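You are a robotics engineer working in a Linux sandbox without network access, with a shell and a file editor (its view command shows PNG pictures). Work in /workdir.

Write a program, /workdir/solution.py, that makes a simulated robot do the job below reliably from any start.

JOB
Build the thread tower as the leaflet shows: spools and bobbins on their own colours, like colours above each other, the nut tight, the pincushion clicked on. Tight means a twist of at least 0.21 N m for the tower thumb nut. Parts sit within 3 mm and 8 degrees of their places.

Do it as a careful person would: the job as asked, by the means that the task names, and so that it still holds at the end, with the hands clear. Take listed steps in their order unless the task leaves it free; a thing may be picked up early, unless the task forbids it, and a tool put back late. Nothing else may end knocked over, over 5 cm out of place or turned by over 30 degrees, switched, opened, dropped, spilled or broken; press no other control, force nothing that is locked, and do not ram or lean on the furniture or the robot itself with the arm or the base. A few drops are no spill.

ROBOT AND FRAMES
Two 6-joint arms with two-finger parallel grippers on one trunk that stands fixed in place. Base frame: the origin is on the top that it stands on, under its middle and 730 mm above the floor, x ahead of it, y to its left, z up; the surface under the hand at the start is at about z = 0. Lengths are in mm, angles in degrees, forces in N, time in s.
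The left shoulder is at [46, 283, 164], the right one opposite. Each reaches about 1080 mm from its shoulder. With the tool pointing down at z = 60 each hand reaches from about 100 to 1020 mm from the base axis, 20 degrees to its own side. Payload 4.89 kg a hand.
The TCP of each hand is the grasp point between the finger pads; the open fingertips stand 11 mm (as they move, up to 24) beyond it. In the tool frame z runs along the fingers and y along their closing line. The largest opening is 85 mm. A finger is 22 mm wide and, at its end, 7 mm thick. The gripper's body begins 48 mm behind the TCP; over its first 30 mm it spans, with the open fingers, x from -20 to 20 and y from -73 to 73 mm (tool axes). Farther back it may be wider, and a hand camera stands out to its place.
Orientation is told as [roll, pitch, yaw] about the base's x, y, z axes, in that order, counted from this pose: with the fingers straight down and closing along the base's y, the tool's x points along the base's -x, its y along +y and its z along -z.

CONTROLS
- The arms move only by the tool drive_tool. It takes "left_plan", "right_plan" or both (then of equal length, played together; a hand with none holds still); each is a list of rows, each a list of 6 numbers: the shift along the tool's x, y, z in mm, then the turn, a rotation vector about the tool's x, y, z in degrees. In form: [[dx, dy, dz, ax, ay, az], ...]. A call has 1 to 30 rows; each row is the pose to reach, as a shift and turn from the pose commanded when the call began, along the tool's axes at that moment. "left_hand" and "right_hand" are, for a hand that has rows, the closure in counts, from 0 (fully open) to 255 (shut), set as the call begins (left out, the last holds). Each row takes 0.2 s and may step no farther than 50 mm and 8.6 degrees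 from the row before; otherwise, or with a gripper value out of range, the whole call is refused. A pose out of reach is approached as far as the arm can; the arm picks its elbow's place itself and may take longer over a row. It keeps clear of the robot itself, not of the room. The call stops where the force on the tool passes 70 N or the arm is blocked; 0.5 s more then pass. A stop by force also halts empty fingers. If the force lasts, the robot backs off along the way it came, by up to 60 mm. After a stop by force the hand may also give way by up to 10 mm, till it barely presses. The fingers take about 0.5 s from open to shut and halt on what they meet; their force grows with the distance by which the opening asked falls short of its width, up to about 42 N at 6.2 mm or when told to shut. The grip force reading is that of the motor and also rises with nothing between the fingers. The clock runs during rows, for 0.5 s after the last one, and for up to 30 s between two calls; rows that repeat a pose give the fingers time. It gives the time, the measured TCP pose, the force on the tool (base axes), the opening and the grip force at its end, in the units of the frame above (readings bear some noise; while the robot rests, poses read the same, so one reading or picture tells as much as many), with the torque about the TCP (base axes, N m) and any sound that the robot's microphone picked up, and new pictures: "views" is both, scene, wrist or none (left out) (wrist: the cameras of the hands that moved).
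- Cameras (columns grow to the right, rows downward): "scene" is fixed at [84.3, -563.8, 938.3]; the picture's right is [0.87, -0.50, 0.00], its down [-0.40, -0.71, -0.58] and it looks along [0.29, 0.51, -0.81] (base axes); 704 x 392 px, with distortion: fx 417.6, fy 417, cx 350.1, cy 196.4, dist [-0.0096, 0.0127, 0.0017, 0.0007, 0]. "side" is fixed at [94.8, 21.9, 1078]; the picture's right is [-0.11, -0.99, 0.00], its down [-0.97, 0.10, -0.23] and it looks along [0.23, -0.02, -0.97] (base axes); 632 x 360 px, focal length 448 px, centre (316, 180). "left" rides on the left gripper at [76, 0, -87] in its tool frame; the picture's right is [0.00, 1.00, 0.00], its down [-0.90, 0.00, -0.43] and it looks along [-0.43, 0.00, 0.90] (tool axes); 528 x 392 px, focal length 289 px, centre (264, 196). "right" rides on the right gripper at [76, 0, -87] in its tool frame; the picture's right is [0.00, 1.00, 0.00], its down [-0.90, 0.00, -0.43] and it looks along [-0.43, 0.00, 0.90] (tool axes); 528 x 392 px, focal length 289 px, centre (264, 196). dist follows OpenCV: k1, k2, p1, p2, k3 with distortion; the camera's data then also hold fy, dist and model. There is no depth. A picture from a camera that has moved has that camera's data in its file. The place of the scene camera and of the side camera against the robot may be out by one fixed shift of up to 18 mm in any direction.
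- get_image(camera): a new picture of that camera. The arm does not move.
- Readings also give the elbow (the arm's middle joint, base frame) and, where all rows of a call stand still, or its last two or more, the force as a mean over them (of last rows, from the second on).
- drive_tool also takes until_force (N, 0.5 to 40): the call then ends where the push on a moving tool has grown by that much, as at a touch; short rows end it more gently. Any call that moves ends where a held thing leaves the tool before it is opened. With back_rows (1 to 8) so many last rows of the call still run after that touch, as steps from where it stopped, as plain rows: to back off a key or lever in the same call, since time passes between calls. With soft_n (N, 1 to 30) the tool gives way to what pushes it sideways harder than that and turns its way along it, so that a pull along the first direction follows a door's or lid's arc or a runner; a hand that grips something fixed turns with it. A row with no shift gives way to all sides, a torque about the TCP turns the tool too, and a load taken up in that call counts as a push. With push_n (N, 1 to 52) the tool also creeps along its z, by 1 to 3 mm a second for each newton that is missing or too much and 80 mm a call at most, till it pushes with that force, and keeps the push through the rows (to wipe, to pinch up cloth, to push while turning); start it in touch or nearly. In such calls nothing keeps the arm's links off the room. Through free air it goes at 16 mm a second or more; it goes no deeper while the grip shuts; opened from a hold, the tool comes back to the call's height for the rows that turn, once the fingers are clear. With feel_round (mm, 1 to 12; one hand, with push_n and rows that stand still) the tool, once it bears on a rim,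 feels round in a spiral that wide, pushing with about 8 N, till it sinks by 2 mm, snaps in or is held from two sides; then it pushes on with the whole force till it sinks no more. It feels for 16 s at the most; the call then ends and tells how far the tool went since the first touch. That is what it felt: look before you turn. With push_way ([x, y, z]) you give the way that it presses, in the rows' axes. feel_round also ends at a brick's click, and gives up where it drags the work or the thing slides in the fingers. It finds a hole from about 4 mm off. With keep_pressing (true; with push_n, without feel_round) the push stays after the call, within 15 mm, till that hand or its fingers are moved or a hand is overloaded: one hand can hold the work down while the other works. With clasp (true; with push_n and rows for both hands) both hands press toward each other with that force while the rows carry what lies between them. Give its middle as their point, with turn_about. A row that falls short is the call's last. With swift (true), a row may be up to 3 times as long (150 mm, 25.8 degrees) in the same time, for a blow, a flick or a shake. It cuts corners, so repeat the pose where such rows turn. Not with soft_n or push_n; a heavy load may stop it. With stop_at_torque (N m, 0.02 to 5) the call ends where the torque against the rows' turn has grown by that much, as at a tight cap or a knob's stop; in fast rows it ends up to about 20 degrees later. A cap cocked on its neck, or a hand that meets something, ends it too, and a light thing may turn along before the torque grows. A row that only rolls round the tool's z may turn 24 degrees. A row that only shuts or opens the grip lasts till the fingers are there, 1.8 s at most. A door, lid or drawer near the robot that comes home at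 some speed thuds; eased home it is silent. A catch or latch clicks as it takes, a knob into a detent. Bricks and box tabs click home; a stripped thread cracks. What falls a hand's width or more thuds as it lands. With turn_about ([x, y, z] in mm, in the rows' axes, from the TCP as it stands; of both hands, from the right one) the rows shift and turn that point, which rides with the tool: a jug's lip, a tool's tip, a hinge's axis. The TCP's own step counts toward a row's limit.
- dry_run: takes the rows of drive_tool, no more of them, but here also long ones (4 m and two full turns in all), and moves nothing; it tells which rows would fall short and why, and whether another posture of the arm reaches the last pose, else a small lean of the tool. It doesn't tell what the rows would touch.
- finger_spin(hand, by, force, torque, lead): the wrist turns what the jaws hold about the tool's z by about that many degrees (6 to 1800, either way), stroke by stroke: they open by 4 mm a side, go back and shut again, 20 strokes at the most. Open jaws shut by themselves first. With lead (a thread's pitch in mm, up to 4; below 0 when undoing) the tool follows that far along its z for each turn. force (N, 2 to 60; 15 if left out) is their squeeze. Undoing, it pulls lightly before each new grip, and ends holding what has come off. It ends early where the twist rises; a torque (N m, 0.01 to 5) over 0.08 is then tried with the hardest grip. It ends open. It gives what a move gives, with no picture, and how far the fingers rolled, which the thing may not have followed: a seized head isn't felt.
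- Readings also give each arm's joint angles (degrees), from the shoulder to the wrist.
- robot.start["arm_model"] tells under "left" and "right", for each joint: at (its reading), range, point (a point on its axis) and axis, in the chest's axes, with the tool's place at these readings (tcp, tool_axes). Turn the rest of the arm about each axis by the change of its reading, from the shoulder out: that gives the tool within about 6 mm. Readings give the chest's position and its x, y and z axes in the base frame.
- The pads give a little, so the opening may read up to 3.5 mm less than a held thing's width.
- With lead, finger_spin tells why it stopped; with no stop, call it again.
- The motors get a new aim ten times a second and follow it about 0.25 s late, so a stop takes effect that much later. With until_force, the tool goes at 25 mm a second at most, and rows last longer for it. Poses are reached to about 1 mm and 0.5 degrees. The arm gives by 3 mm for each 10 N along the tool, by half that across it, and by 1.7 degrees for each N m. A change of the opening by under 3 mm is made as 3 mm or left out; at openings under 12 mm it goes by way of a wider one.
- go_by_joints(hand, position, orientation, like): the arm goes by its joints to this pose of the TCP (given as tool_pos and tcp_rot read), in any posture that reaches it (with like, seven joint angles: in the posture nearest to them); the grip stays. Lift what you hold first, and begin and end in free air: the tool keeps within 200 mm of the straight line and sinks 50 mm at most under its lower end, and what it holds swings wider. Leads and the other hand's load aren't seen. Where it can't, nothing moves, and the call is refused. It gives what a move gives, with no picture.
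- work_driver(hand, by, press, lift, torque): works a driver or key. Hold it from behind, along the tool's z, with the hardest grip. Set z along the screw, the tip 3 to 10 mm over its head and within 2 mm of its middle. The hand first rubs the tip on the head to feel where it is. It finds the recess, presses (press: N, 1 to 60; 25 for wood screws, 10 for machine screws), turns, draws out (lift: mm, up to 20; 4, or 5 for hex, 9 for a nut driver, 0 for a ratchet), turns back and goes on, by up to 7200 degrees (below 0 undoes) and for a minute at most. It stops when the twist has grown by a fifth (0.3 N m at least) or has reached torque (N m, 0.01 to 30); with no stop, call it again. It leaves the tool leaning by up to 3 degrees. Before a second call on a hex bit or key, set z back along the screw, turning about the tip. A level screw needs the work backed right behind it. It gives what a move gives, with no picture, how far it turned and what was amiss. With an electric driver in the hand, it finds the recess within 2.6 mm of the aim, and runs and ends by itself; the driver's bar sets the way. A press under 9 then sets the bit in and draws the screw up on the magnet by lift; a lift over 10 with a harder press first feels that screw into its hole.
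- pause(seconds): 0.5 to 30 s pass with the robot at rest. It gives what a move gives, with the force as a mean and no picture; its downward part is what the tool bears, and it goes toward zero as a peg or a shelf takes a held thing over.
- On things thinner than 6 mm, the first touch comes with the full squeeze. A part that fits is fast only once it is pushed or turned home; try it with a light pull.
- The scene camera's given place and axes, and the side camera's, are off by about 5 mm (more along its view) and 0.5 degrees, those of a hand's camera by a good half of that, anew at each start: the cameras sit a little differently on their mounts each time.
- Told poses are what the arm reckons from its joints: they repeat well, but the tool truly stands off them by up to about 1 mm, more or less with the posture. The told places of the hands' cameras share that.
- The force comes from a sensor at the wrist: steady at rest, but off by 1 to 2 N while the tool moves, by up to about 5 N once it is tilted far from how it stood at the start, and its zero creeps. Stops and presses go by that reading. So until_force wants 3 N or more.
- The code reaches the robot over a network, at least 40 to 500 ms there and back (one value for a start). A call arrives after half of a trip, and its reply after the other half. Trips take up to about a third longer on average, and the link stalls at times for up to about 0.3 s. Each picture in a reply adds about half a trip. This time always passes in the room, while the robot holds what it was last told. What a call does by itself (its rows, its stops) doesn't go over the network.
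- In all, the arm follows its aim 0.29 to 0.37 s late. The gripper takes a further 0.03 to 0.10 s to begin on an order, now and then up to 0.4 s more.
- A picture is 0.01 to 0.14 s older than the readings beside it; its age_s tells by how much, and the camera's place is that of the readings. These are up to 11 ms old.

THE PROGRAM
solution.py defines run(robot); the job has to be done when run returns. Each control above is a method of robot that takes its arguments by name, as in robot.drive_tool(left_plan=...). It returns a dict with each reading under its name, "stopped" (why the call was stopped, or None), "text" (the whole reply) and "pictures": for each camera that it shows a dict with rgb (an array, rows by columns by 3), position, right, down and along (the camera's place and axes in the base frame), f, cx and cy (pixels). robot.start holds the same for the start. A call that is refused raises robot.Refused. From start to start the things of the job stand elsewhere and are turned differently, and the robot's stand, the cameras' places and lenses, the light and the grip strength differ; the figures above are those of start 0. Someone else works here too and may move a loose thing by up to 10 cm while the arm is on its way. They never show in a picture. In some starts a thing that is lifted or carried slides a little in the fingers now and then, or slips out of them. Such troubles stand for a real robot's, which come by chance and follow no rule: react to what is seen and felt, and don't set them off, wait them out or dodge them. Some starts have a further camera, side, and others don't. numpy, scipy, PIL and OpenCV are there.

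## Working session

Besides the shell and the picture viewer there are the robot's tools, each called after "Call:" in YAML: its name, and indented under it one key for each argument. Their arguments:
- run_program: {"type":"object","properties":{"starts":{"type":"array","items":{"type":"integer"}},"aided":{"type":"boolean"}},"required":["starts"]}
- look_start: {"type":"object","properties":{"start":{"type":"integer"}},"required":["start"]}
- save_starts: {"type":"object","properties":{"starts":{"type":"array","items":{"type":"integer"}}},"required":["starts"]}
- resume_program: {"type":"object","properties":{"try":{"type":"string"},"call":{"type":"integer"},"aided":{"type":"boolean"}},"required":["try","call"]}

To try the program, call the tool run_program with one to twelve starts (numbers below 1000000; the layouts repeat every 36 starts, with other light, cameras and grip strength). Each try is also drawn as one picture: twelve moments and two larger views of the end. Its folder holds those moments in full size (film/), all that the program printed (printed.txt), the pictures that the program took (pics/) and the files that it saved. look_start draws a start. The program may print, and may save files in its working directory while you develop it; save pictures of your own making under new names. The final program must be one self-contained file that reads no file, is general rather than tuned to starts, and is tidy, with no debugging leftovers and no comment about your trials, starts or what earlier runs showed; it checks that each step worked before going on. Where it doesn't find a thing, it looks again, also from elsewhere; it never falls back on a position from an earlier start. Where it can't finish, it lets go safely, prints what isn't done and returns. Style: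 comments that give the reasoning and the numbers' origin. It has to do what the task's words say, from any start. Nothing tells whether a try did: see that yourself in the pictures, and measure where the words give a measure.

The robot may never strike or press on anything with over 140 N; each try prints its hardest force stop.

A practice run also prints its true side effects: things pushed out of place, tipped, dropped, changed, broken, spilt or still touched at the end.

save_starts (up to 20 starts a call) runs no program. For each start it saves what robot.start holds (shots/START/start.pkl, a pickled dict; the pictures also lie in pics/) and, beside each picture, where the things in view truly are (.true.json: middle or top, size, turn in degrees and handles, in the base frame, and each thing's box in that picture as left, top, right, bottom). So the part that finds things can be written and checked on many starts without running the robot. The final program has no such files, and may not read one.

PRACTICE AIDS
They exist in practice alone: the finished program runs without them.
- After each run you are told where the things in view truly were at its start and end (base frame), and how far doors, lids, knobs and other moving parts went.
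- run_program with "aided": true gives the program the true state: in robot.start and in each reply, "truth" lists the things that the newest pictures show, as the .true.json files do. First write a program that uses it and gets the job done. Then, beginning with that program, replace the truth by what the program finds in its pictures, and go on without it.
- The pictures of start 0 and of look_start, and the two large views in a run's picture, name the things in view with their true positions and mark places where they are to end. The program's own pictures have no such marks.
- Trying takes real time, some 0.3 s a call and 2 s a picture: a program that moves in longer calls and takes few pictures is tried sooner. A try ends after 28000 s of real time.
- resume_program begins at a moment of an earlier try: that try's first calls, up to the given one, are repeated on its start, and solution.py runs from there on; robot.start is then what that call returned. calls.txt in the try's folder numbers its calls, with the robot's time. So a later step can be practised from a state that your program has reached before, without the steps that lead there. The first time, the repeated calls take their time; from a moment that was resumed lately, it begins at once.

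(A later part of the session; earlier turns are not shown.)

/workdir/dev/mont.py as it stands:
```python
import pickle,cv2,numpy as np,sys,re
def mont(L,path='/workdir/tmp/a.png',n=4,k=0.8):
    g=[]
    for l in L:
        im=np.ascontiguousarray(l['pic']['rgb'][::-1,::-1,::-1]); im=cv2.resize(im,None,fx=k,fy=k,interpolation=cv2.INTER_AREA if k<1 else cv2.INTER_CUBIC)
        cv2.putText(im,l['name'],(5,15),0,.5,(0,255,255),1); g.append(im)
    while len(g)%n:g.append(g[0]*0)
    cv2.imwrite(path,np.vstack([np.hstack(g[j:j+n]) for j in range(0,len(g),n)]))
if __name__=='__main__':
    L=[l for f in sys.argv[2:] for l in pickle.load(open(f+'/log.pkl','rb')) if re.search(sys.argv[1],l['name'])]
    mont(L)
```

Call:
run_program:
  starts: [1,3,5,10,11,12,14,16]
  aided: true

```text
start 1: the program ran to its end; ended at 46 s after 19 calls; force stops 0; side effects: none; picture: runs/010_start1/film.png
truly, at the start (base frame, mm): thread tower base middle [358.0, -41.0, 93.0], turned 86.0 degrees; wooden spool middle [429.0, 284.0, 30.0], turned -40.0 degrees; matching bobbin middle [489.0, 327.0, 6.0], turned -153.0 degrees; wooden spool middle [358.0, 326.0, 30.0], turned -90.0 degrees; matching bobbin middle [340.0, 192.0, 13.0], turned 144.0 degrees; wooden spool middle [278.0, 320.0, 30.0], turned 89.0 degrees; matching bobbin middle [387.0, 187.0, 13.0], turned -135.0 degrees; wooden spool middle [482.0, 152.0, 23.0], turned -82.0 degrees; matching bobbin middle [265.0, 253.0, 13.0], turned -44.0 degrees; wooden spool middle [480.0, 211.0, 23.0], turned -39.0 degrees; matching bobbin middle [268.0, 212.0, 13.0], turned 99.0 degrees; wooden spool middle [369.0, 255.0, 30.0], turned -119.0 degrees; matching bobbin middle [490.0, 266.0, 6.0],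 turned -114.0 degrees; long column middle [390.0, 115.0, 39.0], turned -122.0 degrees; short column middle [342.0, 132.0, 21.0], turned -90.0 degrees; bobbin tier middle [412.0, -382.0, 20.0], turned -90.0 degrees
truly, at the end (base frame, mm): thread tower base middle [358.0, -41.0, 93.0], turned 86.0 degrees; wooden spool middle [429.0, 284.0, 30.0], turned -40.0 degrees; matching bobbin middle [489.0, 327.0, 6.0], turned -153.0 degrees; wooden spool middle [358.0, 326.0, 30.0], turned -90.0 degrees; matching bobbin middle [340.0, 192.0, 13.0], turned 144.0 degrees; wooden spool middle [278.0, 320.0, 30.0], turned 89.0 degrees; matching bobbin middle [387.0, 187.0, 13.0], turned -135.0 degrees; wooden spool middle [482.0, 152.0, 23.0], turned -82.0 degrees; matching bobbin middle [265.0, 253.0, 13.0], turned -44.0 degrees; wooden spool middle [480.0, 211.0, 23.0], turned -39.0 degrees; matching bobbin middle [268.0, 212.0, 13.0], turned 99.0 degrees; wooden spool middle [369.0, 255.0, 30.0], turned -119.0 degrees; matching bobbin middle [490.0, 266.0, 6.0], turned -114.0 degrees; long column middle [390.0, 115.0, 39.0], turned -122.0 degrees; short column middle [342.0, 132.0, 21.0], turned -90.0 degrees; bobbin tier middle [412.0, -382.0, 20.0], turned -90.0 degrees
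] F [0.1, -0.4, -0.7] T [0.06, 0.02, -0.01] w 85.2 0.0 t 29.2 
base r [ 261.85 -108.32  244.7 ] err [-0.05 -0.08 -0.3 ] [-0.02 -0.14  0.07] F [-0.3, 0.2, -0.9] T [0.01, -0.11, -0.04] w 85.2 0.0 t 32.2 
base r [373.65 -56.65 265.04] err [ 0.25  0.25 -0.04] [-0.14 -0.14 -0.1 ] F [0.2, 0.7, -0.2] T [-0.12, 0.01, 0.02] w 85.2 0.1 t 35.3 
tray r [ 336.44 -270.19  251.29] err [ 0.16  0.29 -0.29] [ 0.17  0.1  -0.  ] F [0.8, 1.0, -0.4] T [-0.15, 0.11, -0.01] w 85.2 0.0 t 37.3 
tray r [ 263.13 -311.    223.1 ] err [0.47 0.2  0.1 ] [ 0.1 -0.  -0.1] F [1.1, 0.1, -0.5] T [-0.02, 0.14, 0.0] w 85.2 0.2 t 39.8 
tray r [ 403.13 -311.    223.1 ] err [ 0.17  0.2  -0.5 ] [ 0.1  0.1 -0.1] F [-0.2, -0.1, -0.3] T [0.0, -0.03, 0.0] w 85.2 0.0 t 41.4 
tray r [ 343.88 -355.29  251.29] err [0.02 0.39 0.11] [-0.03  0.22 -0.  ] F [0.7, 0.3, 0.3] T [-0.04, 0.1, -0.01] w 85.2 0.2 t 44.1 
park r [ 400. -400.  280.] err [0.1 0.2 0.1] [-0.02  0.1  -0.17] F [-0.1, 0.2, -0.6] T [-0.02, -0.05, -0.02] w 85.2 0.0 t 46.1

start 3: the program ran to its end; ended at 50 s after 19 calls; force stops 0; side effects: none; picture: runs/010_start3/film.png
truly, at the start (base frame, mm): thread tower base middle [271.0, 9.0, 93.0], turned -95.0 degrees; wooden spool middle [285.0, 378.0, 30.0], turned -152.0 degrees; matching bobbin middle [247.0, 284.0, 13.0], turned -107.0 degrees; wooden spool middle [440.0, 344.0, 23.0], turned -44.0 degrees; matching bobbin middle [334.0, 330.0, 13.0], turned 86.0 degrees; wooden spool middle [372.0, 244.0, 30.0], turned -90.0 degrees; matching bobbin middle [227.0, 377.0, 13.0], turned -159.0 degrees; wooden spool middle [441.0, 267.0, 23.0], turned 110.0 degrees; matching bobbin middle [189.0, 228.0, 13.0], turned 30.0 degrees; wooden spool middle [372.0, 310.0, 30.0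], turned -90.0 degrees; matching bobbin middle [442.0, 199.0, 6.0], turned -76.0 degrees; wooden spool middle [285.0, 237.0, 30.0], turned 68.0 degrees; matching bobbin middle [298.0, 304.0, 13.0], turned 78.0 degrees; long column middle [363.0, 194.0, 39.0], turned -120.0 degrees; short column middle [277.0, 180.0, 21.0], turned -99.0 degrees; bobbin tier middle [362.0, -332.0, 20.0], turned -90.0 degrees
truly, at the end (base frame, mm): thread tower base middle [271.0, 9.0, 93.0], turned -95.0 degrees; wooden spool middle [285.0, 378.0, 30.0], turned -152.0 degrees; matching bobbin middle [247.0, 284.0, 13.0], turned -107.0 degrees; wooden spool middle [440.0, 344.0, 23.0], turned -44.0 degrees; matching bobbin middle [334.0, 330.0, 13.0], turned 86.0 degrees; wooden spool middle [372.0, 244.0, 30.0], turned -90.0 degrees; matching bobbin middle [227.0, 377.0, 13.0], turned -159.0 degrees; wooden spool middle [441.0, 267.0, 23.0], turned 110.0 degrees; matching bobbin middle [189.0, 228.0, 13.0], turned 30.0 degrees; wooden spool middle [372.0, 310.0, 30.0], turned -90.0 degrees; matching bobbin middle [442.0, 199.0, 6.0], turned -76.0 degrees; wooden spool middle [285.0, 237.0, 30.0], turned 68.0 degrees; matching bobbin middle [298.0, 304.0, 13.0], turned 78.0 degrees; long column middle [363.0, 194.0, 39.0], turned -120.0 degrees; short column middle [277.0, 180.0, 21.0], turned -99.0 degrees; bobbin tier middle [362.0, -332.0, 20.0], turned -90.0 degrees
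] [-0.27  0.1  -0.  ] F [-0.2, 0.4, -0.6] T [-0.06, -0.01, -0.01] w 85.2 0.0 t 32.1 
base r [174.85 -58.32 244.7 ] err [ 0.15 -0.08 -0.7 ] [0. 0. 0.] F [0.4, -0.5, 0.2] T [0.06, 0.07, 0.02] w 85.2 0.1 t 35.1 
base r [286.65  -6.65 265.04] err [ 0.15 -0.45 -0.24] [-0.21  0.07  0.25] F [0.9, -0.4, 0.0] T [0.02, 0.12, 0.03] w 85.2 0.0 t 38.4 
tray r [ 336.44 -220.19  251.29] err [-0.14 -0.01 -0.59] [0.16 0.32 0.  ] F [0.1, 0.1, 0.3] T [-0.02, 0.02, 0.0] w 85.2 0.1 t 40.5 
tray r [ 263.13 -261.    223.1 ] err [ 0.17 -0.4   0.  ] [0.1 0.  0. ] F [0.8, 0.2, -0.2] T [-0.01, 0.13, 0.0] w 85.2 0.1 t 43.1 
tray r [ 403.13 -261.    223.1 ] err [ 0.67 -0.1  -0.8 ] [ 0.   0.1 -0.1] F [0.5, 0.0, -0.1] T [0.0, 0.08, 0.0] w 85.2 0.0 t 44.8 
tray r [ 343.88 -305.29  251.29] err [-0.28 -0.11 -0.09] [ 0.19 -0.07 -0.  ] F [1.2, 0.6, -0.3] T [-0.07, 0.18, 0.01] w 85.2 0.1 t 47.6 
park r [ 400. -400.  280.] err [ 0.1  0.  -0.3] [ 0.13 -0.17  0.15] F [0.5, 0.0, 0.9] T [-0.05, 0.08, 0.01] w 85.2 0.1 t 49.7

start 5: the program ran to its end; ended at 57 s after 19 calls; force stops 0; side effects: none; picture: runs/010_start5/film.png
truly, at the start (base frame, mm): thread tower base middle [310.0, 71.0, 93.0], turned -92.0 degrees; wooden spool middle [491.0, 267.0, 23.0], turned -130.0 degrees; matching bobbin middle [485.0, 329.0, 6.0], turned 172.0 degrees; wooden spool middle [320.0, 428.0, 30.0], turned -17.0 degrees; matching bobbin middle [224.0, 250.0, 13.0], turned 177.0 degrees; wooden spool middle [416.0, 426.0, 30.0], turned -151.0 degrees; matching bobbin middle [287.0, 370.0, 13.0], turned 50.0 degrees; wooden spool middle [492.0, 425.0, 23.0], turned 104.0 degrees; matching bobbin middle [296.0, 294.0, 13.0], turned -90.0 degrees; wooden spool middle [422.0, 360.0, 30.0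], turned -90.0 degrees; matching bobbin middle [260.0, 418.0, 13.0], turned -33.0 degrees; wooden spool middle [358.0, 294.0, 30.0], turned -90.0 degrees; matching bobbin middle [289.0, 260.0, 13.0], turned -95.0 degrees; long column middle [415.0, 232.0, 39.0], turned -90.0 degrees; short column middle [370.0, 226.0, 21.0], turned -77.0 degrees; bobbin tier middle [412.0, -282.0, 20.0], turned -90.0 degrees
truly, at the end (base frame, mm): thread tower base middle [310.0, 71.0, 93.0], turned -92.0 degrees; wooden spool middle [491.0, 267.0, 23.0], turned -130.0 degrees; matching bobbin middle [485.0, 329.0, 6.0], turned 172.0 degrees; wooden spool middle [320.0, 428.0, 30.0], turned -17.0 degrees; matching bobbin middle [224.0, 250.0, 13.0], turned 177.0 degrees; wooden spool middle [416.0, 426.0, 30.0], turned -151.0 degrees; matching bobbin middle [287.0, 370.0, 13.0], turned 50.0 degrees; wooden spool middle [492.0, 425.0, 23.0], turned 104.0 degrees; matching bobbin middle [296.0, 294.0, 13.0], turned -90.0 degrees; wooden spool middle [422.0, 360.0, 30.0], turned -90.0 degrees; matching bobbin middle [260.0, 418.0, 13.0], turned -33.0 degrees; wooden spool middle [358.0, 294.0, 30.0], turned -90.0 degrees; matching bobbin middle [289.0, 260.0, 13.0], turned -95.0 degrees; long column middle [415.0, 232.0, 39.0], turned -90.0 degrees; short column middle [370.0, 226.0, 21.0], turned -77.0 degrees; bobbin tier middle [412.0, -282.0, 20.0], turned -90.0 degrees
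08 -0.18 -0.  ] F [-0.2, -0.7, -0.5] T [0.1, -0.05, 0.0] w 85.2 0.0 t 36.7 
base r [213.85   3.68 244.7 ] err [-0.15  0.02 -0.2 ] [ 0.06 -0.08 -0.1 ] F [0.8, 0.0, -0.4] T [0.03, 0.08, 0.0] w 85.2 0.1 t 40.1 
base r [325.65  55.35 265.04] err [ 0.25 -0.15  0.06] [0.14 0.   0.07] F [-0.8, -0.9, -0.7] T [0.14, -0.09, -0.04] w 85.2 0.0 t 43.7 
tray r [ 336.44 -158.19  251.29] err [ 0.06 -0.11 -0.49] [0. 0. 0.] F [-0.7, 0.1, -0.4] T [0.01, -0.1, 0.01] w 85.2 0.1 t 46.1 
tray r [ 263.13 -199.    223.1 ] err [-0.03  0.1  -0.6 ] [-0.   0.2  0.2] F [0.0, 0.1, 0.0] T [0.01, 0.0, 0.0] w 85.2 0.1 t 49.1 
tray r [ 403.13 -199.    223.1 ] err [ 0.67 -0.5   0.3 ] [-0.   0.2  0.1] F [-0.7, -0.1, 0.0] T [0.02, -0.11, 0.0] w 85.2 0.2 t 51.1 
tray r [ 343.88 -243.29  251.29] err [-0.08  0.19 -0.19] [ 0.03 -0.22 -0.2 ] F [0.9, 0.2, 0.3] T [0.01, 0.12, -0.01] w 85.2 0.0 t 54.3 
park r [ 400. -400.  280.] err [ 0.1 -0.2 -0.3] [ 0.15 -0.27 -0.18] F [-0.1, 0.1, -0.1] T [-0.03, 0.01, 0.01] w 85.2 0.0 t 56.7

start 10: the program ran to its end; ended at 53 s after 19 calls; force stops 0; side effects: none; picture: runs/010_start10/film.png
truly, at the start (base frame, mm): thread tower base middle [316.0, -32.0, 93.0], turned -85.0 degrees; wooden spool middle [282.0, 206.0, 30.0], turned -176.0 degrees; matching bobbin middle [277.0, 152.0, 13.0], turned 168.0 degrees; wooden spool middle [287.0, 286.0, 30.0], turned -172.0 degrees; matching bobbin middle [296.0, 246.0, 13.0], turned -87.0 degrees; wooden spool middle [492.0, 285.0, 23.0], turned 82.0 degrees; matching bobbin middle [225.0, 254.0, 13.0], turned 35.0 degrees; wooden spool middle [343.0, 276.0, 30.0], turned -89.0 degrees; matching bobbin middle [493.0, 156.0, 6.0], turned 38.0 degrees; wooden spool middle [422.0, 260.0,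 30.0], turned -90.0 degrees; matching bobbin middle [393.0, 320.0, 13.0], turned -115.0 degrees; wooden spool middle [405.0, 199.0, 30.0], turned 82.0 degrees; matching bobbin middle [556.0, 102.0, 6.0], turned 120.0 degrees; long column middle [389.0, 141.0, 39.0], turned -155.0 degrees; short column middle [342.0, 132.0, 21.0], turned -90.0 degrees; bobbin tier middle [412.0, -382.0, 20.0], turned -90.0 degrees
truly, at the end (base frame, mm): thread tower base middle [316.0, -32.0, 93.0], turned -85.0 degrees; wooden spool middle [282.0, 206.0, 30.0], turned -176.0 degrees; matching bobbin middle [277.0, 152.0, 13.0], turned 168.0 degrees; wooden spool middle [287.0, 286.0, 30.0], turned -172.0 degrees; matching bobbin middle [296.0, 246.0, 13.0], turned -87.0 degrees; wooden spool middle [492.0, 285.0, 23.0], turned 82.0 degrees; matching bobbin middle [225.0, 254.0, 13.0], turned 35.0 degrees; wooden spool middle [343.0, 276.0, 30.0], turned -89.0 degrees; matching bobbin middle [493.0, 156.0, 6.0], turned 38.0 degrees; wooden spool middle [422.0, 260.0, 30.0], turned -90.0 degrees; matching bobbin middle [393.0, 320.0, 13.0], turned -115.0 degrees; wooden spool middle [405.0, 199.0, 30.0], turned 82.0 degrees; matching bobbin middle [556.0, 102.0, 6.0], turned 120.0 degrees; long column middle [389.0, 141.0, 39.0], turned -155.0 degrees; short column middle [342.0, 132.0, 21.0], turned -90.0 degrees; bobbin tier middle [412.0, -382.0, 20.0], turned -90.0 degrees
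-0.23 -0.1 ] F [-0.1, -0.4, 0.0] T [0.04, -0.03, 0.01] w 85.3 0.1 t 33.5 
base r [219.85 -99.32 244.7 ] err [-0.15 -0.48  0.1 ] [0.02 0.14 0.03] F [1.6, -0.6, 0.9] T [0.05, 0.27, 0.08] w 85.3 0.0 t 36.8 
base r [331.65 -47.65 265.04] err [-0.15 -0.25  0.26] [ 0.   0.  -0.1] F [-0.1, 1.8, -0.3] T [-0.23, -0.03, 0.05] w 85.3 0.0 t 40.3 
tray r [ 336.44 -261.19  251.29] err [-0.54  0.09 -0.29] [ 0.09  0.05 -0.  ] F [0.1, -0.2, -0.4] T [0.03, 0.01, 0.01] w 85.3 0.0 t 42.6 
tray r [ 263.13 -302.    223.1 ] err [-0.03  0.1  -0.2 ] [-0.1  0.   0. ] F [0.3, 0.2, -0.2] T [-0.01, 0.05, 0.01] w 85.3 0.0 t 45.5 
tray r [ 403.13 -302.    223.1 ] err [ 0.07  0.   -0.5 ] [-0.1  0.   0. ] F [0.0, 0.1, 0.5] T [0.0, 0.01, 0.01] w 85.3 0.1 t 47.5 
tray r [ 343.88 -346.29  251.29] err [-0.28  0.29 -0.29] [ 0.09 -0.03  0.1 ] F [0.2, 0.0, -0.3] T [0.02, 0.03, 0.01] w 85.3 0.0 t 50.6 
park r [ 400. -400.  280.] err [ 0.5 -0.2 -0.2] [0.2  0.04 0.2 ] F [0.2, 0.8, 0.3] T [-0.12, 0.02, 0.02] w 85.3 0.1 t 53.0

start 11: the program ran to its end; ended at 47 s after 19 calls; force stops 0; side effects: none; picture: runs/010_start11/film.png
truly, at the start (base frame, mm): thread tower base middle [298.0, 16.0, 93.0], turned 81.0 degrees; wooden spool middle [358.0, 390.0, 30.0], turned -90.0 degrees; matching bobbin middle [174.0, 324.0, 13.0], turned -90.0 degrees; wooden spool middle [303.0, 376.0, 30.0], turned 157.0 degrees; matching bobbin middle [293.0, 240.0, 13.0], turned 149.0 degrees; wooden spool middle [358.0, 258.0, 30.0], turned -90.0 degrees; matching bobbin middle [174.0, 390.0, 13.0], turned -90.0 degrees; wooden spool middle [294.0, 324.0, 30.0], turned -90.0 degrees; matching bobbin middle [423.0, 296.0, 6.0], turned -9.0 degrees; wooden spool middle [346.0, 310.0, 30.0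], turned 57.0 degrees; matching bobbin middle [413.0, 239.0, 6.0], turned -2.0 degrees; wooden spool middle [225.0, 272.0, 30.0], turned -152.0 degrees; matching bobbin middle [432.0, 376.0, 6.0], turned -113.0 degrees; long column middle [362.0, 184.0, 39.0], turned -114.0 degrees; short column middle [278.0, 196.0, 21.0], turned -90.0 degrees; bobbin tier middle [362.0, -332.0, 20.0], turned -90.0 degrees
truly, at the end (base frame, mm): thread tower base middle [298.0, 16.0, 93.0], turned 81.0 degrees; wooden spool middle [358.0, 390.0, 30.0], turned -90.0 degrees; matching bobbin middle [174.0, 324.0, 13.0], turned -90.0 degrees; wooden spool middle [303.0, 376.0, 30.0], turned 157.0 degrees; matching bobbin middle [293.0, 240.0, 13.0], turned 149.0 degrees; wooden spool middle [358.0, 258.0, 30.0], turned -90.0 degrees; matching bobbin middle [174.0, 390.0, 13.0], turned -90.0 degrees; wooden spool middle [294.0, 324.0, 30.0], turned -90.0 degrees; matching bobbin middle [423.0, 296.0, 6.0], turned -9.0 degrees; wooden spool middle [346.0, 310.0, 30.0], turned 57.0 degrees; matching bobbin middle [413.0, 239.0, 6.0], turned -2.0 degrees; wooden spool middle [225.0, 272.0, 30.0], turned -152.0 degrees; matching bobbin middle [432.0, 376.0, 6.0], turned -113.0 degrees; long column middle [362.0, 184.0, 39.0], turned -114.0 degrees; short column middle [278.0, 196.0, 21.0], turned -90.0 degrees; bobbin tier middle [362.0, -332.0, 20.0], turned -90.0 degrees
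0.1 ] F [-0.3, 0.0, 0.0] T [-0.01, -0.04, 0.0] w 85.2 0.0 t 30.7 
base r [201.85 -51.32 244.7 ] err [ 0.15  0.32 -0.1 ] [ 0.08  0.05 -0.07] F [-0.2, 0.3, 0.5] T [-0.04, -0.01, 0.01] w 85.2 0.0 t 33.7 
base r [313.65   0.35 265.04] err [-0.15 -0.05 -0.64] [ 0.01  0.28 -0.15] F [-0.5, 0.6, 0.4] T [-0.08, -0.05, -0.01] w 85.2 0.1 t 36.9 
tray r [ 336.44 -213.19  251.29] err [-0.24 -0.21 -0.29] [ 0.   0.  -0.1] F [0.0, 0.2, -0.2] T [-0.02, 0.01, 0.01] w 85.2 0.0 t 38.8 
tray r [ 263.13 -254.    223.1 ] err [ 0.17 -0.2   0.1 ] [ 0.2 -0.1 -0.1] F [0.6, 0.1, 0.2] T [-0.01, 0.1, 0.0] w 85.2 0.0 t 41.3 
tray r [ 403.13 -254.    223.1 ] err [ 0.17  0.3  -0.4 ] [ 0.2 -0.  -0.1] F [0.1, -0.2, -0.2] T [0.01, 0.01, 0.0] w 85.2 0.1 t 42.8 
tray r [ 343.88 -298.29  251.29] err [-0.48  0.09 -0.49] [ 0.22  0.03 -0.2 ] F [0.4, 0.2, -0.1] T [-0.03, 0.07, 0.0] w 85.2 0.0 t 45.5 
park r [ 400. -400.  280.] err [-0.7 -0.5 -0.7] [0.1  0.02 0.2 ] F [-0.3, 1.0, -0.3] T [-0.13, -0.01, -0.01] w 85.2 0.1 t 47.4

start 12: the program ran to its end; ended at 54 s after 19 calls; force stops 0; side effects: none; picture: runs/010_start12/film.png
truly, at the start (base frame, mm): thread tower base middle [224.0, -89.0, 93.0], turned 3.0 degrees; wooden spool middle [397.0, 283.0, 30.0], turned 68.0 degrees; matching bobbin middle [221.0, 234.0, 13.0], turned 17.0 degrees; wooden spool middle [486.0, 224.0, 23.0], turned 85.0 degrees; matching bobbin middle [296.0, 210.0, 13.0], turned -90.0 degrees; wooden spool middle [422.0, 144.0, 30.0], turned -90.0 degrees; matching bobbin middle [238.0, 276.0, 13.0], turned -90.0 degrees; wooden spool middle [489.0, 123.0, 23.0], turned -106.0 degrees; matching bobbin middle [282.0, 170.0, 13.0], turned 139.0 degrees; wooden spool middle [360.0, 136.0, 30.0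], turned 28.0 degrees; matching bobbin middle [408.0, 221.0, 13.0], turned 104.0 degrees; wooden spool middle [340.0, 193.0, 30.0], turned -32.0 degrees; matching bobbin middle [296.0, 276.0, 13.0], turned -90.0 degrees; long column middle [415.0, 82.0, 39.0], turned -90.0 degrees; short column middle [362.0, 67.0, 21.0], turned 19.0 degrees; bobbin tier middle [356.0, -439.0, 20.0], turned 79.0 degrees
truly, at the end (base frame, mm): thread tower base middle [224.0, -89.0, 93.0], turned 3.0 degrees; wooden spool middle [397.0, 283.0, 30.0], turned 68.0 degrees; matching bobbin middle [221.0, 234.0, 13.0], turned 17.0 degrees; wooden spool middle [486.0, 224.0, 23.0], turned 85.0 degrees; matching bobbin middle [296.0, 210.0, 13.0], turned -90.0 degrees; wooden spool middle [422.0, 144.0, 30.0], turned -90.0 degrees; matching bobbin middle [238.0, 276.0, 13.0], turned -90.0 degrees; wooden spool middle [489.0, 123.0, 23.0], turned -106.0 degrees; matching bobbin middle [282.0, 170.0, 13.0], turned 139.0 degrees; wooden spool middle [360.0, 136.0, 30.0], turned 28.0 degrees; matching bobbin middle [408.0, 221.0, 13.0], turned 104.0 degrees; wooden spool middle [340.0, 193.0, 30.0], turned -32.0 degrees; matching bobbin middle [296.0, 276.0, 13.0], turned -90.0 degrees; long column middle [415.0, 82.0, 39.0], turned -90.0 degrees; short column middle [362.0, 67.0, 21.0], turned 19.0 degrees; bobbin tier middle [356.0, -439.0, 20.0], turned 79.0 degrees
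0.2, -0.3] T [0.02, -0.02, -0.01] w 85.1 0.0 t 34.1 
base r [ 127.85 -156.32  244.7 ] err [ 0.35 -0.08  0.  ] [ 0.02  0.14 -0.07] F [0.7, -0.5, -0.4] T [0.07, 0.03, 0.03] w 85.1 0.1 t 37.5 
base r [ 239.65 -104.65  265.04] err [-0.05 -0.45 -0.14] [-0.14  0.14 -0.05] F [-0.9, 0.3, 0.5] T [-0.05, -0.15, -0.03] w 85.1 0.1 t 41.1 
tray r [ 336.44 -318.19  251.29] err [-0.24 -0.21 -0.09] [0.26 0.15 0.1 ] F [-0.7, -0.3, 0.0] T [0.03, -0.11, -0.02] w 85.1 0.1 t 43.5 
tray r [ 263.13 -359.    223.1 ] err [ 0.07  0.5  -0.4 ] [ 0.3 -0.2 -0.1] F [0.4, -0.4, 0.9] T [0.04, 0.04, 0.01] w 85.1 0.1 t 46.4 
tray r [ 403.13 -359.    223.1 ] err [ 0.47 -0.3  -0.9 ] [ 0.2 -0.1 -0.1] F [-0.8, 0.0, -0.1] T [-0.02, -0.11, -0.02] w 85.1 0.2 t 48.4 
tray r [ 343.88 -403.29  251.29] err [-0.18  0.29  0.21] [ 0.26  0.12 -0.1 ] F [0.2, 0.3, -0.2] T [-0.05, 0.05, -0.01] w 85.1 0.1 t 51.7 
park r [ 400. -400.  280.] err [0.1 0.3 0.1] [-0.31  0.04 -0.07] F [-0.5, -0.3, 0.2] T [0.05, -0.1, -0.07] w 85.1 0.0 t 54.0

start 14: the program ran to its end; ended at 52 s after 19 calls; force stops 0; side effects: none; picture: runs/010_start14/film.png
truly, at the start (base frame, mm): thread tower base middle [216.0, -25.0, 93.0], turned 176.0 degrees; wooden spool middle [283.0, 185.0, 30.0], turned 110.0 degrees; matching bobbin middle [238.0, 260.0, 13.0], turned -90.0 degrees; wooden spool middle [491.0, 173.0, 23.0], turned -23.0 degrees; matching bobbin middle [339.0, 236.0, 13.0], turned -3.0 degrees; wooden spool middle [385.0, 322.0, 30.0], turned 18.0 degrees; matching bobbin middle [238.0, 326.0, 13.0], turned -90.0 degrees; wooden spool middle [302.0, 306.0, 30.0], turned 28.0 degrees; matching bobbin middle [494.0, 265.0, 6.0], turned -18.0 degrees; wooden spool middle [486.0, 316.0, 23.0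], turned 155.0 degrees; matching bobbin middle [238.0, 194.0, 13.0], turned -90.0 degrees; wooden spool middle [336.0, 179.0, 30.0], turned -114.0 degrees; matching bobbin middle [221.0, 157.0, 13.0], turned -62.0 degrees; long column middle [411.0, 115.0, 39.0], turned 129.0 degrees; short column middle [342.0, 132.0, 21.0], turned -90.0 degrees; bobbin tier middle [405.0, -375.0, 20.0], turned -91.0 degrees
truly, at the end (base frame, mm): thread tower base middle [216.0, -25.0, 93.0], turned 176.0 degrees; wooden spool middle [283.0, 185.0, 30.0], turned 110.0 degrees; matching bobbin middle [238.0, 260.0, 13.0], turned -90.0 degrees; wooden spool middle [491.0, 173.0, 23.0], turned -23.0 degrees; matching bobbin middle [339.0, 236.0, 13.0], turned -3.0 degrees; wooden spool middle [385.0, 322.0, 30.0], turned 18.0 degrees; matching bobbin middle [238.0, 326.0, 13.0], turned -90.0 degrees; wooden spool middle [302.0, 306.0, 30.0], turned 28.0 degrees; matching bobbin middle [494.0, 265.0, 6.0], turned -18.0 degrees; wooden spool middle [486.0, 316.0, 23.0], turned 155.0 degrees; matching bobbin middle [238.0, 194.0, 13.0], turned -90.0 degrees; wooden spool middle [336.0, 179.0, 30.0], turned -114.0 degrees; matching bobbin middle [221.0, 157.0, 13.0], turned -62.0 degrees; long column middle [411.0, 115.0, 39.0], turned 129.0 degrees; short column middle [342.0, 132.0, 21.0], turned -90.0 degrees; bobbin tier middle [405.0, -375.0, 20.0], turned -91.0 degrees
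0.  ] F [0.3, -0.1, -0.3] T [0.02, 0.04, 0.01] w 85.2 0.0 t 32.8 
base r [119.85 -92.32 244.7 ] err [ 0.15 -0.38 -0.1 ] [-0.29 -0.08 -0.  ] F [0.7, -1.3, -0.6] T [0.17, 0.09, 0.08] w 85.2 0.0 t 36.0 
base r [231.65 -40.65 265.04] err [ 0.45 -0.25 -0.44] [-0.14 -0.   -0.17] F [-1.4, -0.6, -0.4] T [0.1, -0.17, -0.05] w 85.2 0.0 t 39.5 
tray r [ 336.44 -254.19  251.29] err [0.36 0.09 0.11] [ 0.19 -0.12  0.1 ] F [-0.5, 0.3, -0.3] T [-0.05, -0.07, 0.0] w 85.2 0.1 t 41.7 
tray r [ 263.13 -295.    223.1 ] err [-0.03 -0.4  -0.5 ] [ 0.  -0.1  0.2] F [0.4, -0.1, -0.5] T [0.02, 0.07, 0.01] w 85.2 0.0 t 44.5 
tray r [ 403.13 -295.    223.1 ] err [ 0.47  0.6  -0.7 ] [0.  0.  0.2] F [0.0, -0.3, -0.4] T [0.02, -0.01, 0.0] w 85.2 0.0 t 46.5 
tray r [ 343.88 -339.29  251.29] err [ 0.72 -0.11  0.21] [0.16 0.15 0.  ] F [0.8, 0.2, -0.5] T [-0.01, 0.12, 0.0] w 85.2 0.0 t 49.5 
park r [ 400. -400.  280.] err [ 0.5 -0.1  0. ] [ 0.23 -0.16  0.15] F [-0.9, -0.6, -1.2] T [0.12, -0.1, -0.01] w 85.2 0.1 t 51.8

start 16: the program ran to its end; ended at 47 s after 19 calls; force stops 0; side effects: none; picture: runs/010_start16/film.png
truly, at the start (base frame, mm): thread tower base middle [239.0, -44.0, 93.0], turned -90.0 degrees; wooden spool middle [479.0, 306.0, 23.0], turned -5.0 degrees; matching bobbin middle [241.0, 239.0, 13.0], turned -134.0 degrees; wooden spool middle [310.0, 215.0, 30.0], turned 80.0 degrees; matching bobbin middle [476.0, 261.0, 6.0], turned -15.0 degrees; wooden spool middle [487.0, 205.0, 23.0], turned 60.0 degrees; matching bobbin middle [294.0, 153.0, 13.0], turned -107.0 degrees; wooden spool middle [358.0, 260.0, 30.0], turned -90.0 degrees; matching bobbin middle [490.0, 151.0, 6.0], turned 87.0 degrees; wooden spool middle [422.0, 260.0, 30.0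], turned -90.0 degrees; matching bobbin middle [253.0, 291.0, 13.0], turned -9.0 degrees; wooden spool middle [420.0, 205.0, 30.0], turned -42.0 degrees; matching bobbin middle [265.0, 332.0, 13.0], turned 14.0 degrees; long column middle [415.0, 132.0, 39.0], turned -90.0 degrees; short column middle [342.0, 132.0, 21.0], turned -90.0 degrees; bobbin tier middle [412.0, -382.0, 20.0], turned -90.0 degrees
truly, at the end (base frame, mm): thread tower base middle [239.0, -44.0, 93.0], turned -90.0 degrees; wooden spool middle [479.0, 306.0, 23.0], turned -5.0 degrees; matching bobbin middle [241.0, 239.0, 13.0], turned -134.0 degrees; wooden spool middle [310.0, 215.0, 30.0], turned 80.0 degrees; matching bobbin middle [476.0, 261.0, 6.0], turned -15.0 degrees; wooden spool middle [487.0, 205.0, 23.0], turned 60.0 degrees; matching bobbin middle [294.0, 153.0, 13.0], turned -107.0 degrees; wooden spool middle [358.0, 260.0, 30.0], turned -90.0 degrees; matching bobbin middle [490.0, 151.0, 6.0], turned 87.0 degrees; wooden spool middle [422.0, 260.0, 30.0], turned -90.0 degrees; matching bobbin middle [253.0, 291.0, 13.0], turned -9.0 degrees; wooden spool middle [420.0, 205.0, 30.0], turned -42.0 degrees; matching bobbin middle [265.0, 332.0, 13.0], turned 14.0 degrees; long column middle [415.0, 132.0, 39.0], turned -90.0 degrees; short column middle [342.0, 132.0, 21.0], turned -90.0 degrees; bobbin tier middle [412.0, -382.0, 20.0], turned -90.0 degrees
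7 ] [ 0.22 -0.01 -0.2 ] F [0.5, 0.3, 0.3] T [-0.05, 0.07, -0.01] w 85.1 0.1 t 30.1 
base r [ 142.85 -111.32  244.7 ] err [0.05 0.52 0.2 ] [0.29 0.08 0.  ] F [0.8, 1.1, 0.0] T [-0.17, 0.08, 0.0] w 85.1 0.0 t 33.1 
base r [254.65 -59.65 265.04] err [0.25 0.45 0.16] [ 0.07  0.21 -0.17] F [-0.1, -0.5, 0.0] T [0.03, -0.04, 0.0] w 85.1 0.1 t 36.3 
tray r [ 336.44 -273.19  251.29] err [-0.24  0.69 -0.09] [ 0.   0.  -0.2] F [0.2, 0.4, -0.4] T [-0.04, 0.05, 0.0] w 85.1 0.0 t 38.3 
tray r [ 263.13 -314.    223.1 ] err [0.27 0.4  0.3 ] [ 0.1 -0.2  0.2] F [0.7, 0.6, -0.6] T [-0.09, 0.06, 0.0] w 85.1 0.0 t 40.9 
tray r [ 403.13 -314.    223.1 ] err [ 0.37  0.1  -0.8 ] [0.  0.  0.1] F [0.1, -0.2, 0.0] T [-0.01, 0.01, 0.0] w 85.1 0.0 t 42.5 
tray r [ 343.88 -358.29  251.29] err [-0.28 -0.11 -0.09] [ 0.28 -0.1   0.2 ] F [1.1, 0.4, -0.3] T [-0.05, 0.13, -0.02] w 85.1 0.2 t 45.2 
park r [ 400. -400.  280.] err [0.  0.3 0.3] [-0.16 -0.23 -0.05] F [0.1, 0.5, 0.1] T [-0.1, -0.01, 0.01] w 85.1 0.0 t 47.2
```

```bash
cd /workdir; ls runs; grep -h stopped runs/01*/printed.txt | cut -c1-300; python3 dev/mont.py . runs/*_start10
```

```text
002_start0
003_start0
004_start0
005_start0
006_start0
007_start0
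008_start0
009_start0
010_start1
010_start10
010_start11
010_start12
010_start14
010_start16
010_start3
010_start5
```

```bash
cd /workdir/dev; python3 -c "
from mont import *
L=[]
for s in (1,3,5,10,11,12,14,16):
    l=pickle.load(open(f'../runs/010_start{s}/log.pkl','rb')); L+=[l[5 if s%2 else 7],l[14 if s%2 else 16]]
    if s in(3,10,12,16): L.append(l[{3:0,10:8,12:4,16:2}[s]])
mont(L,n=5,k=.68)"
```

```text
(no output)
```

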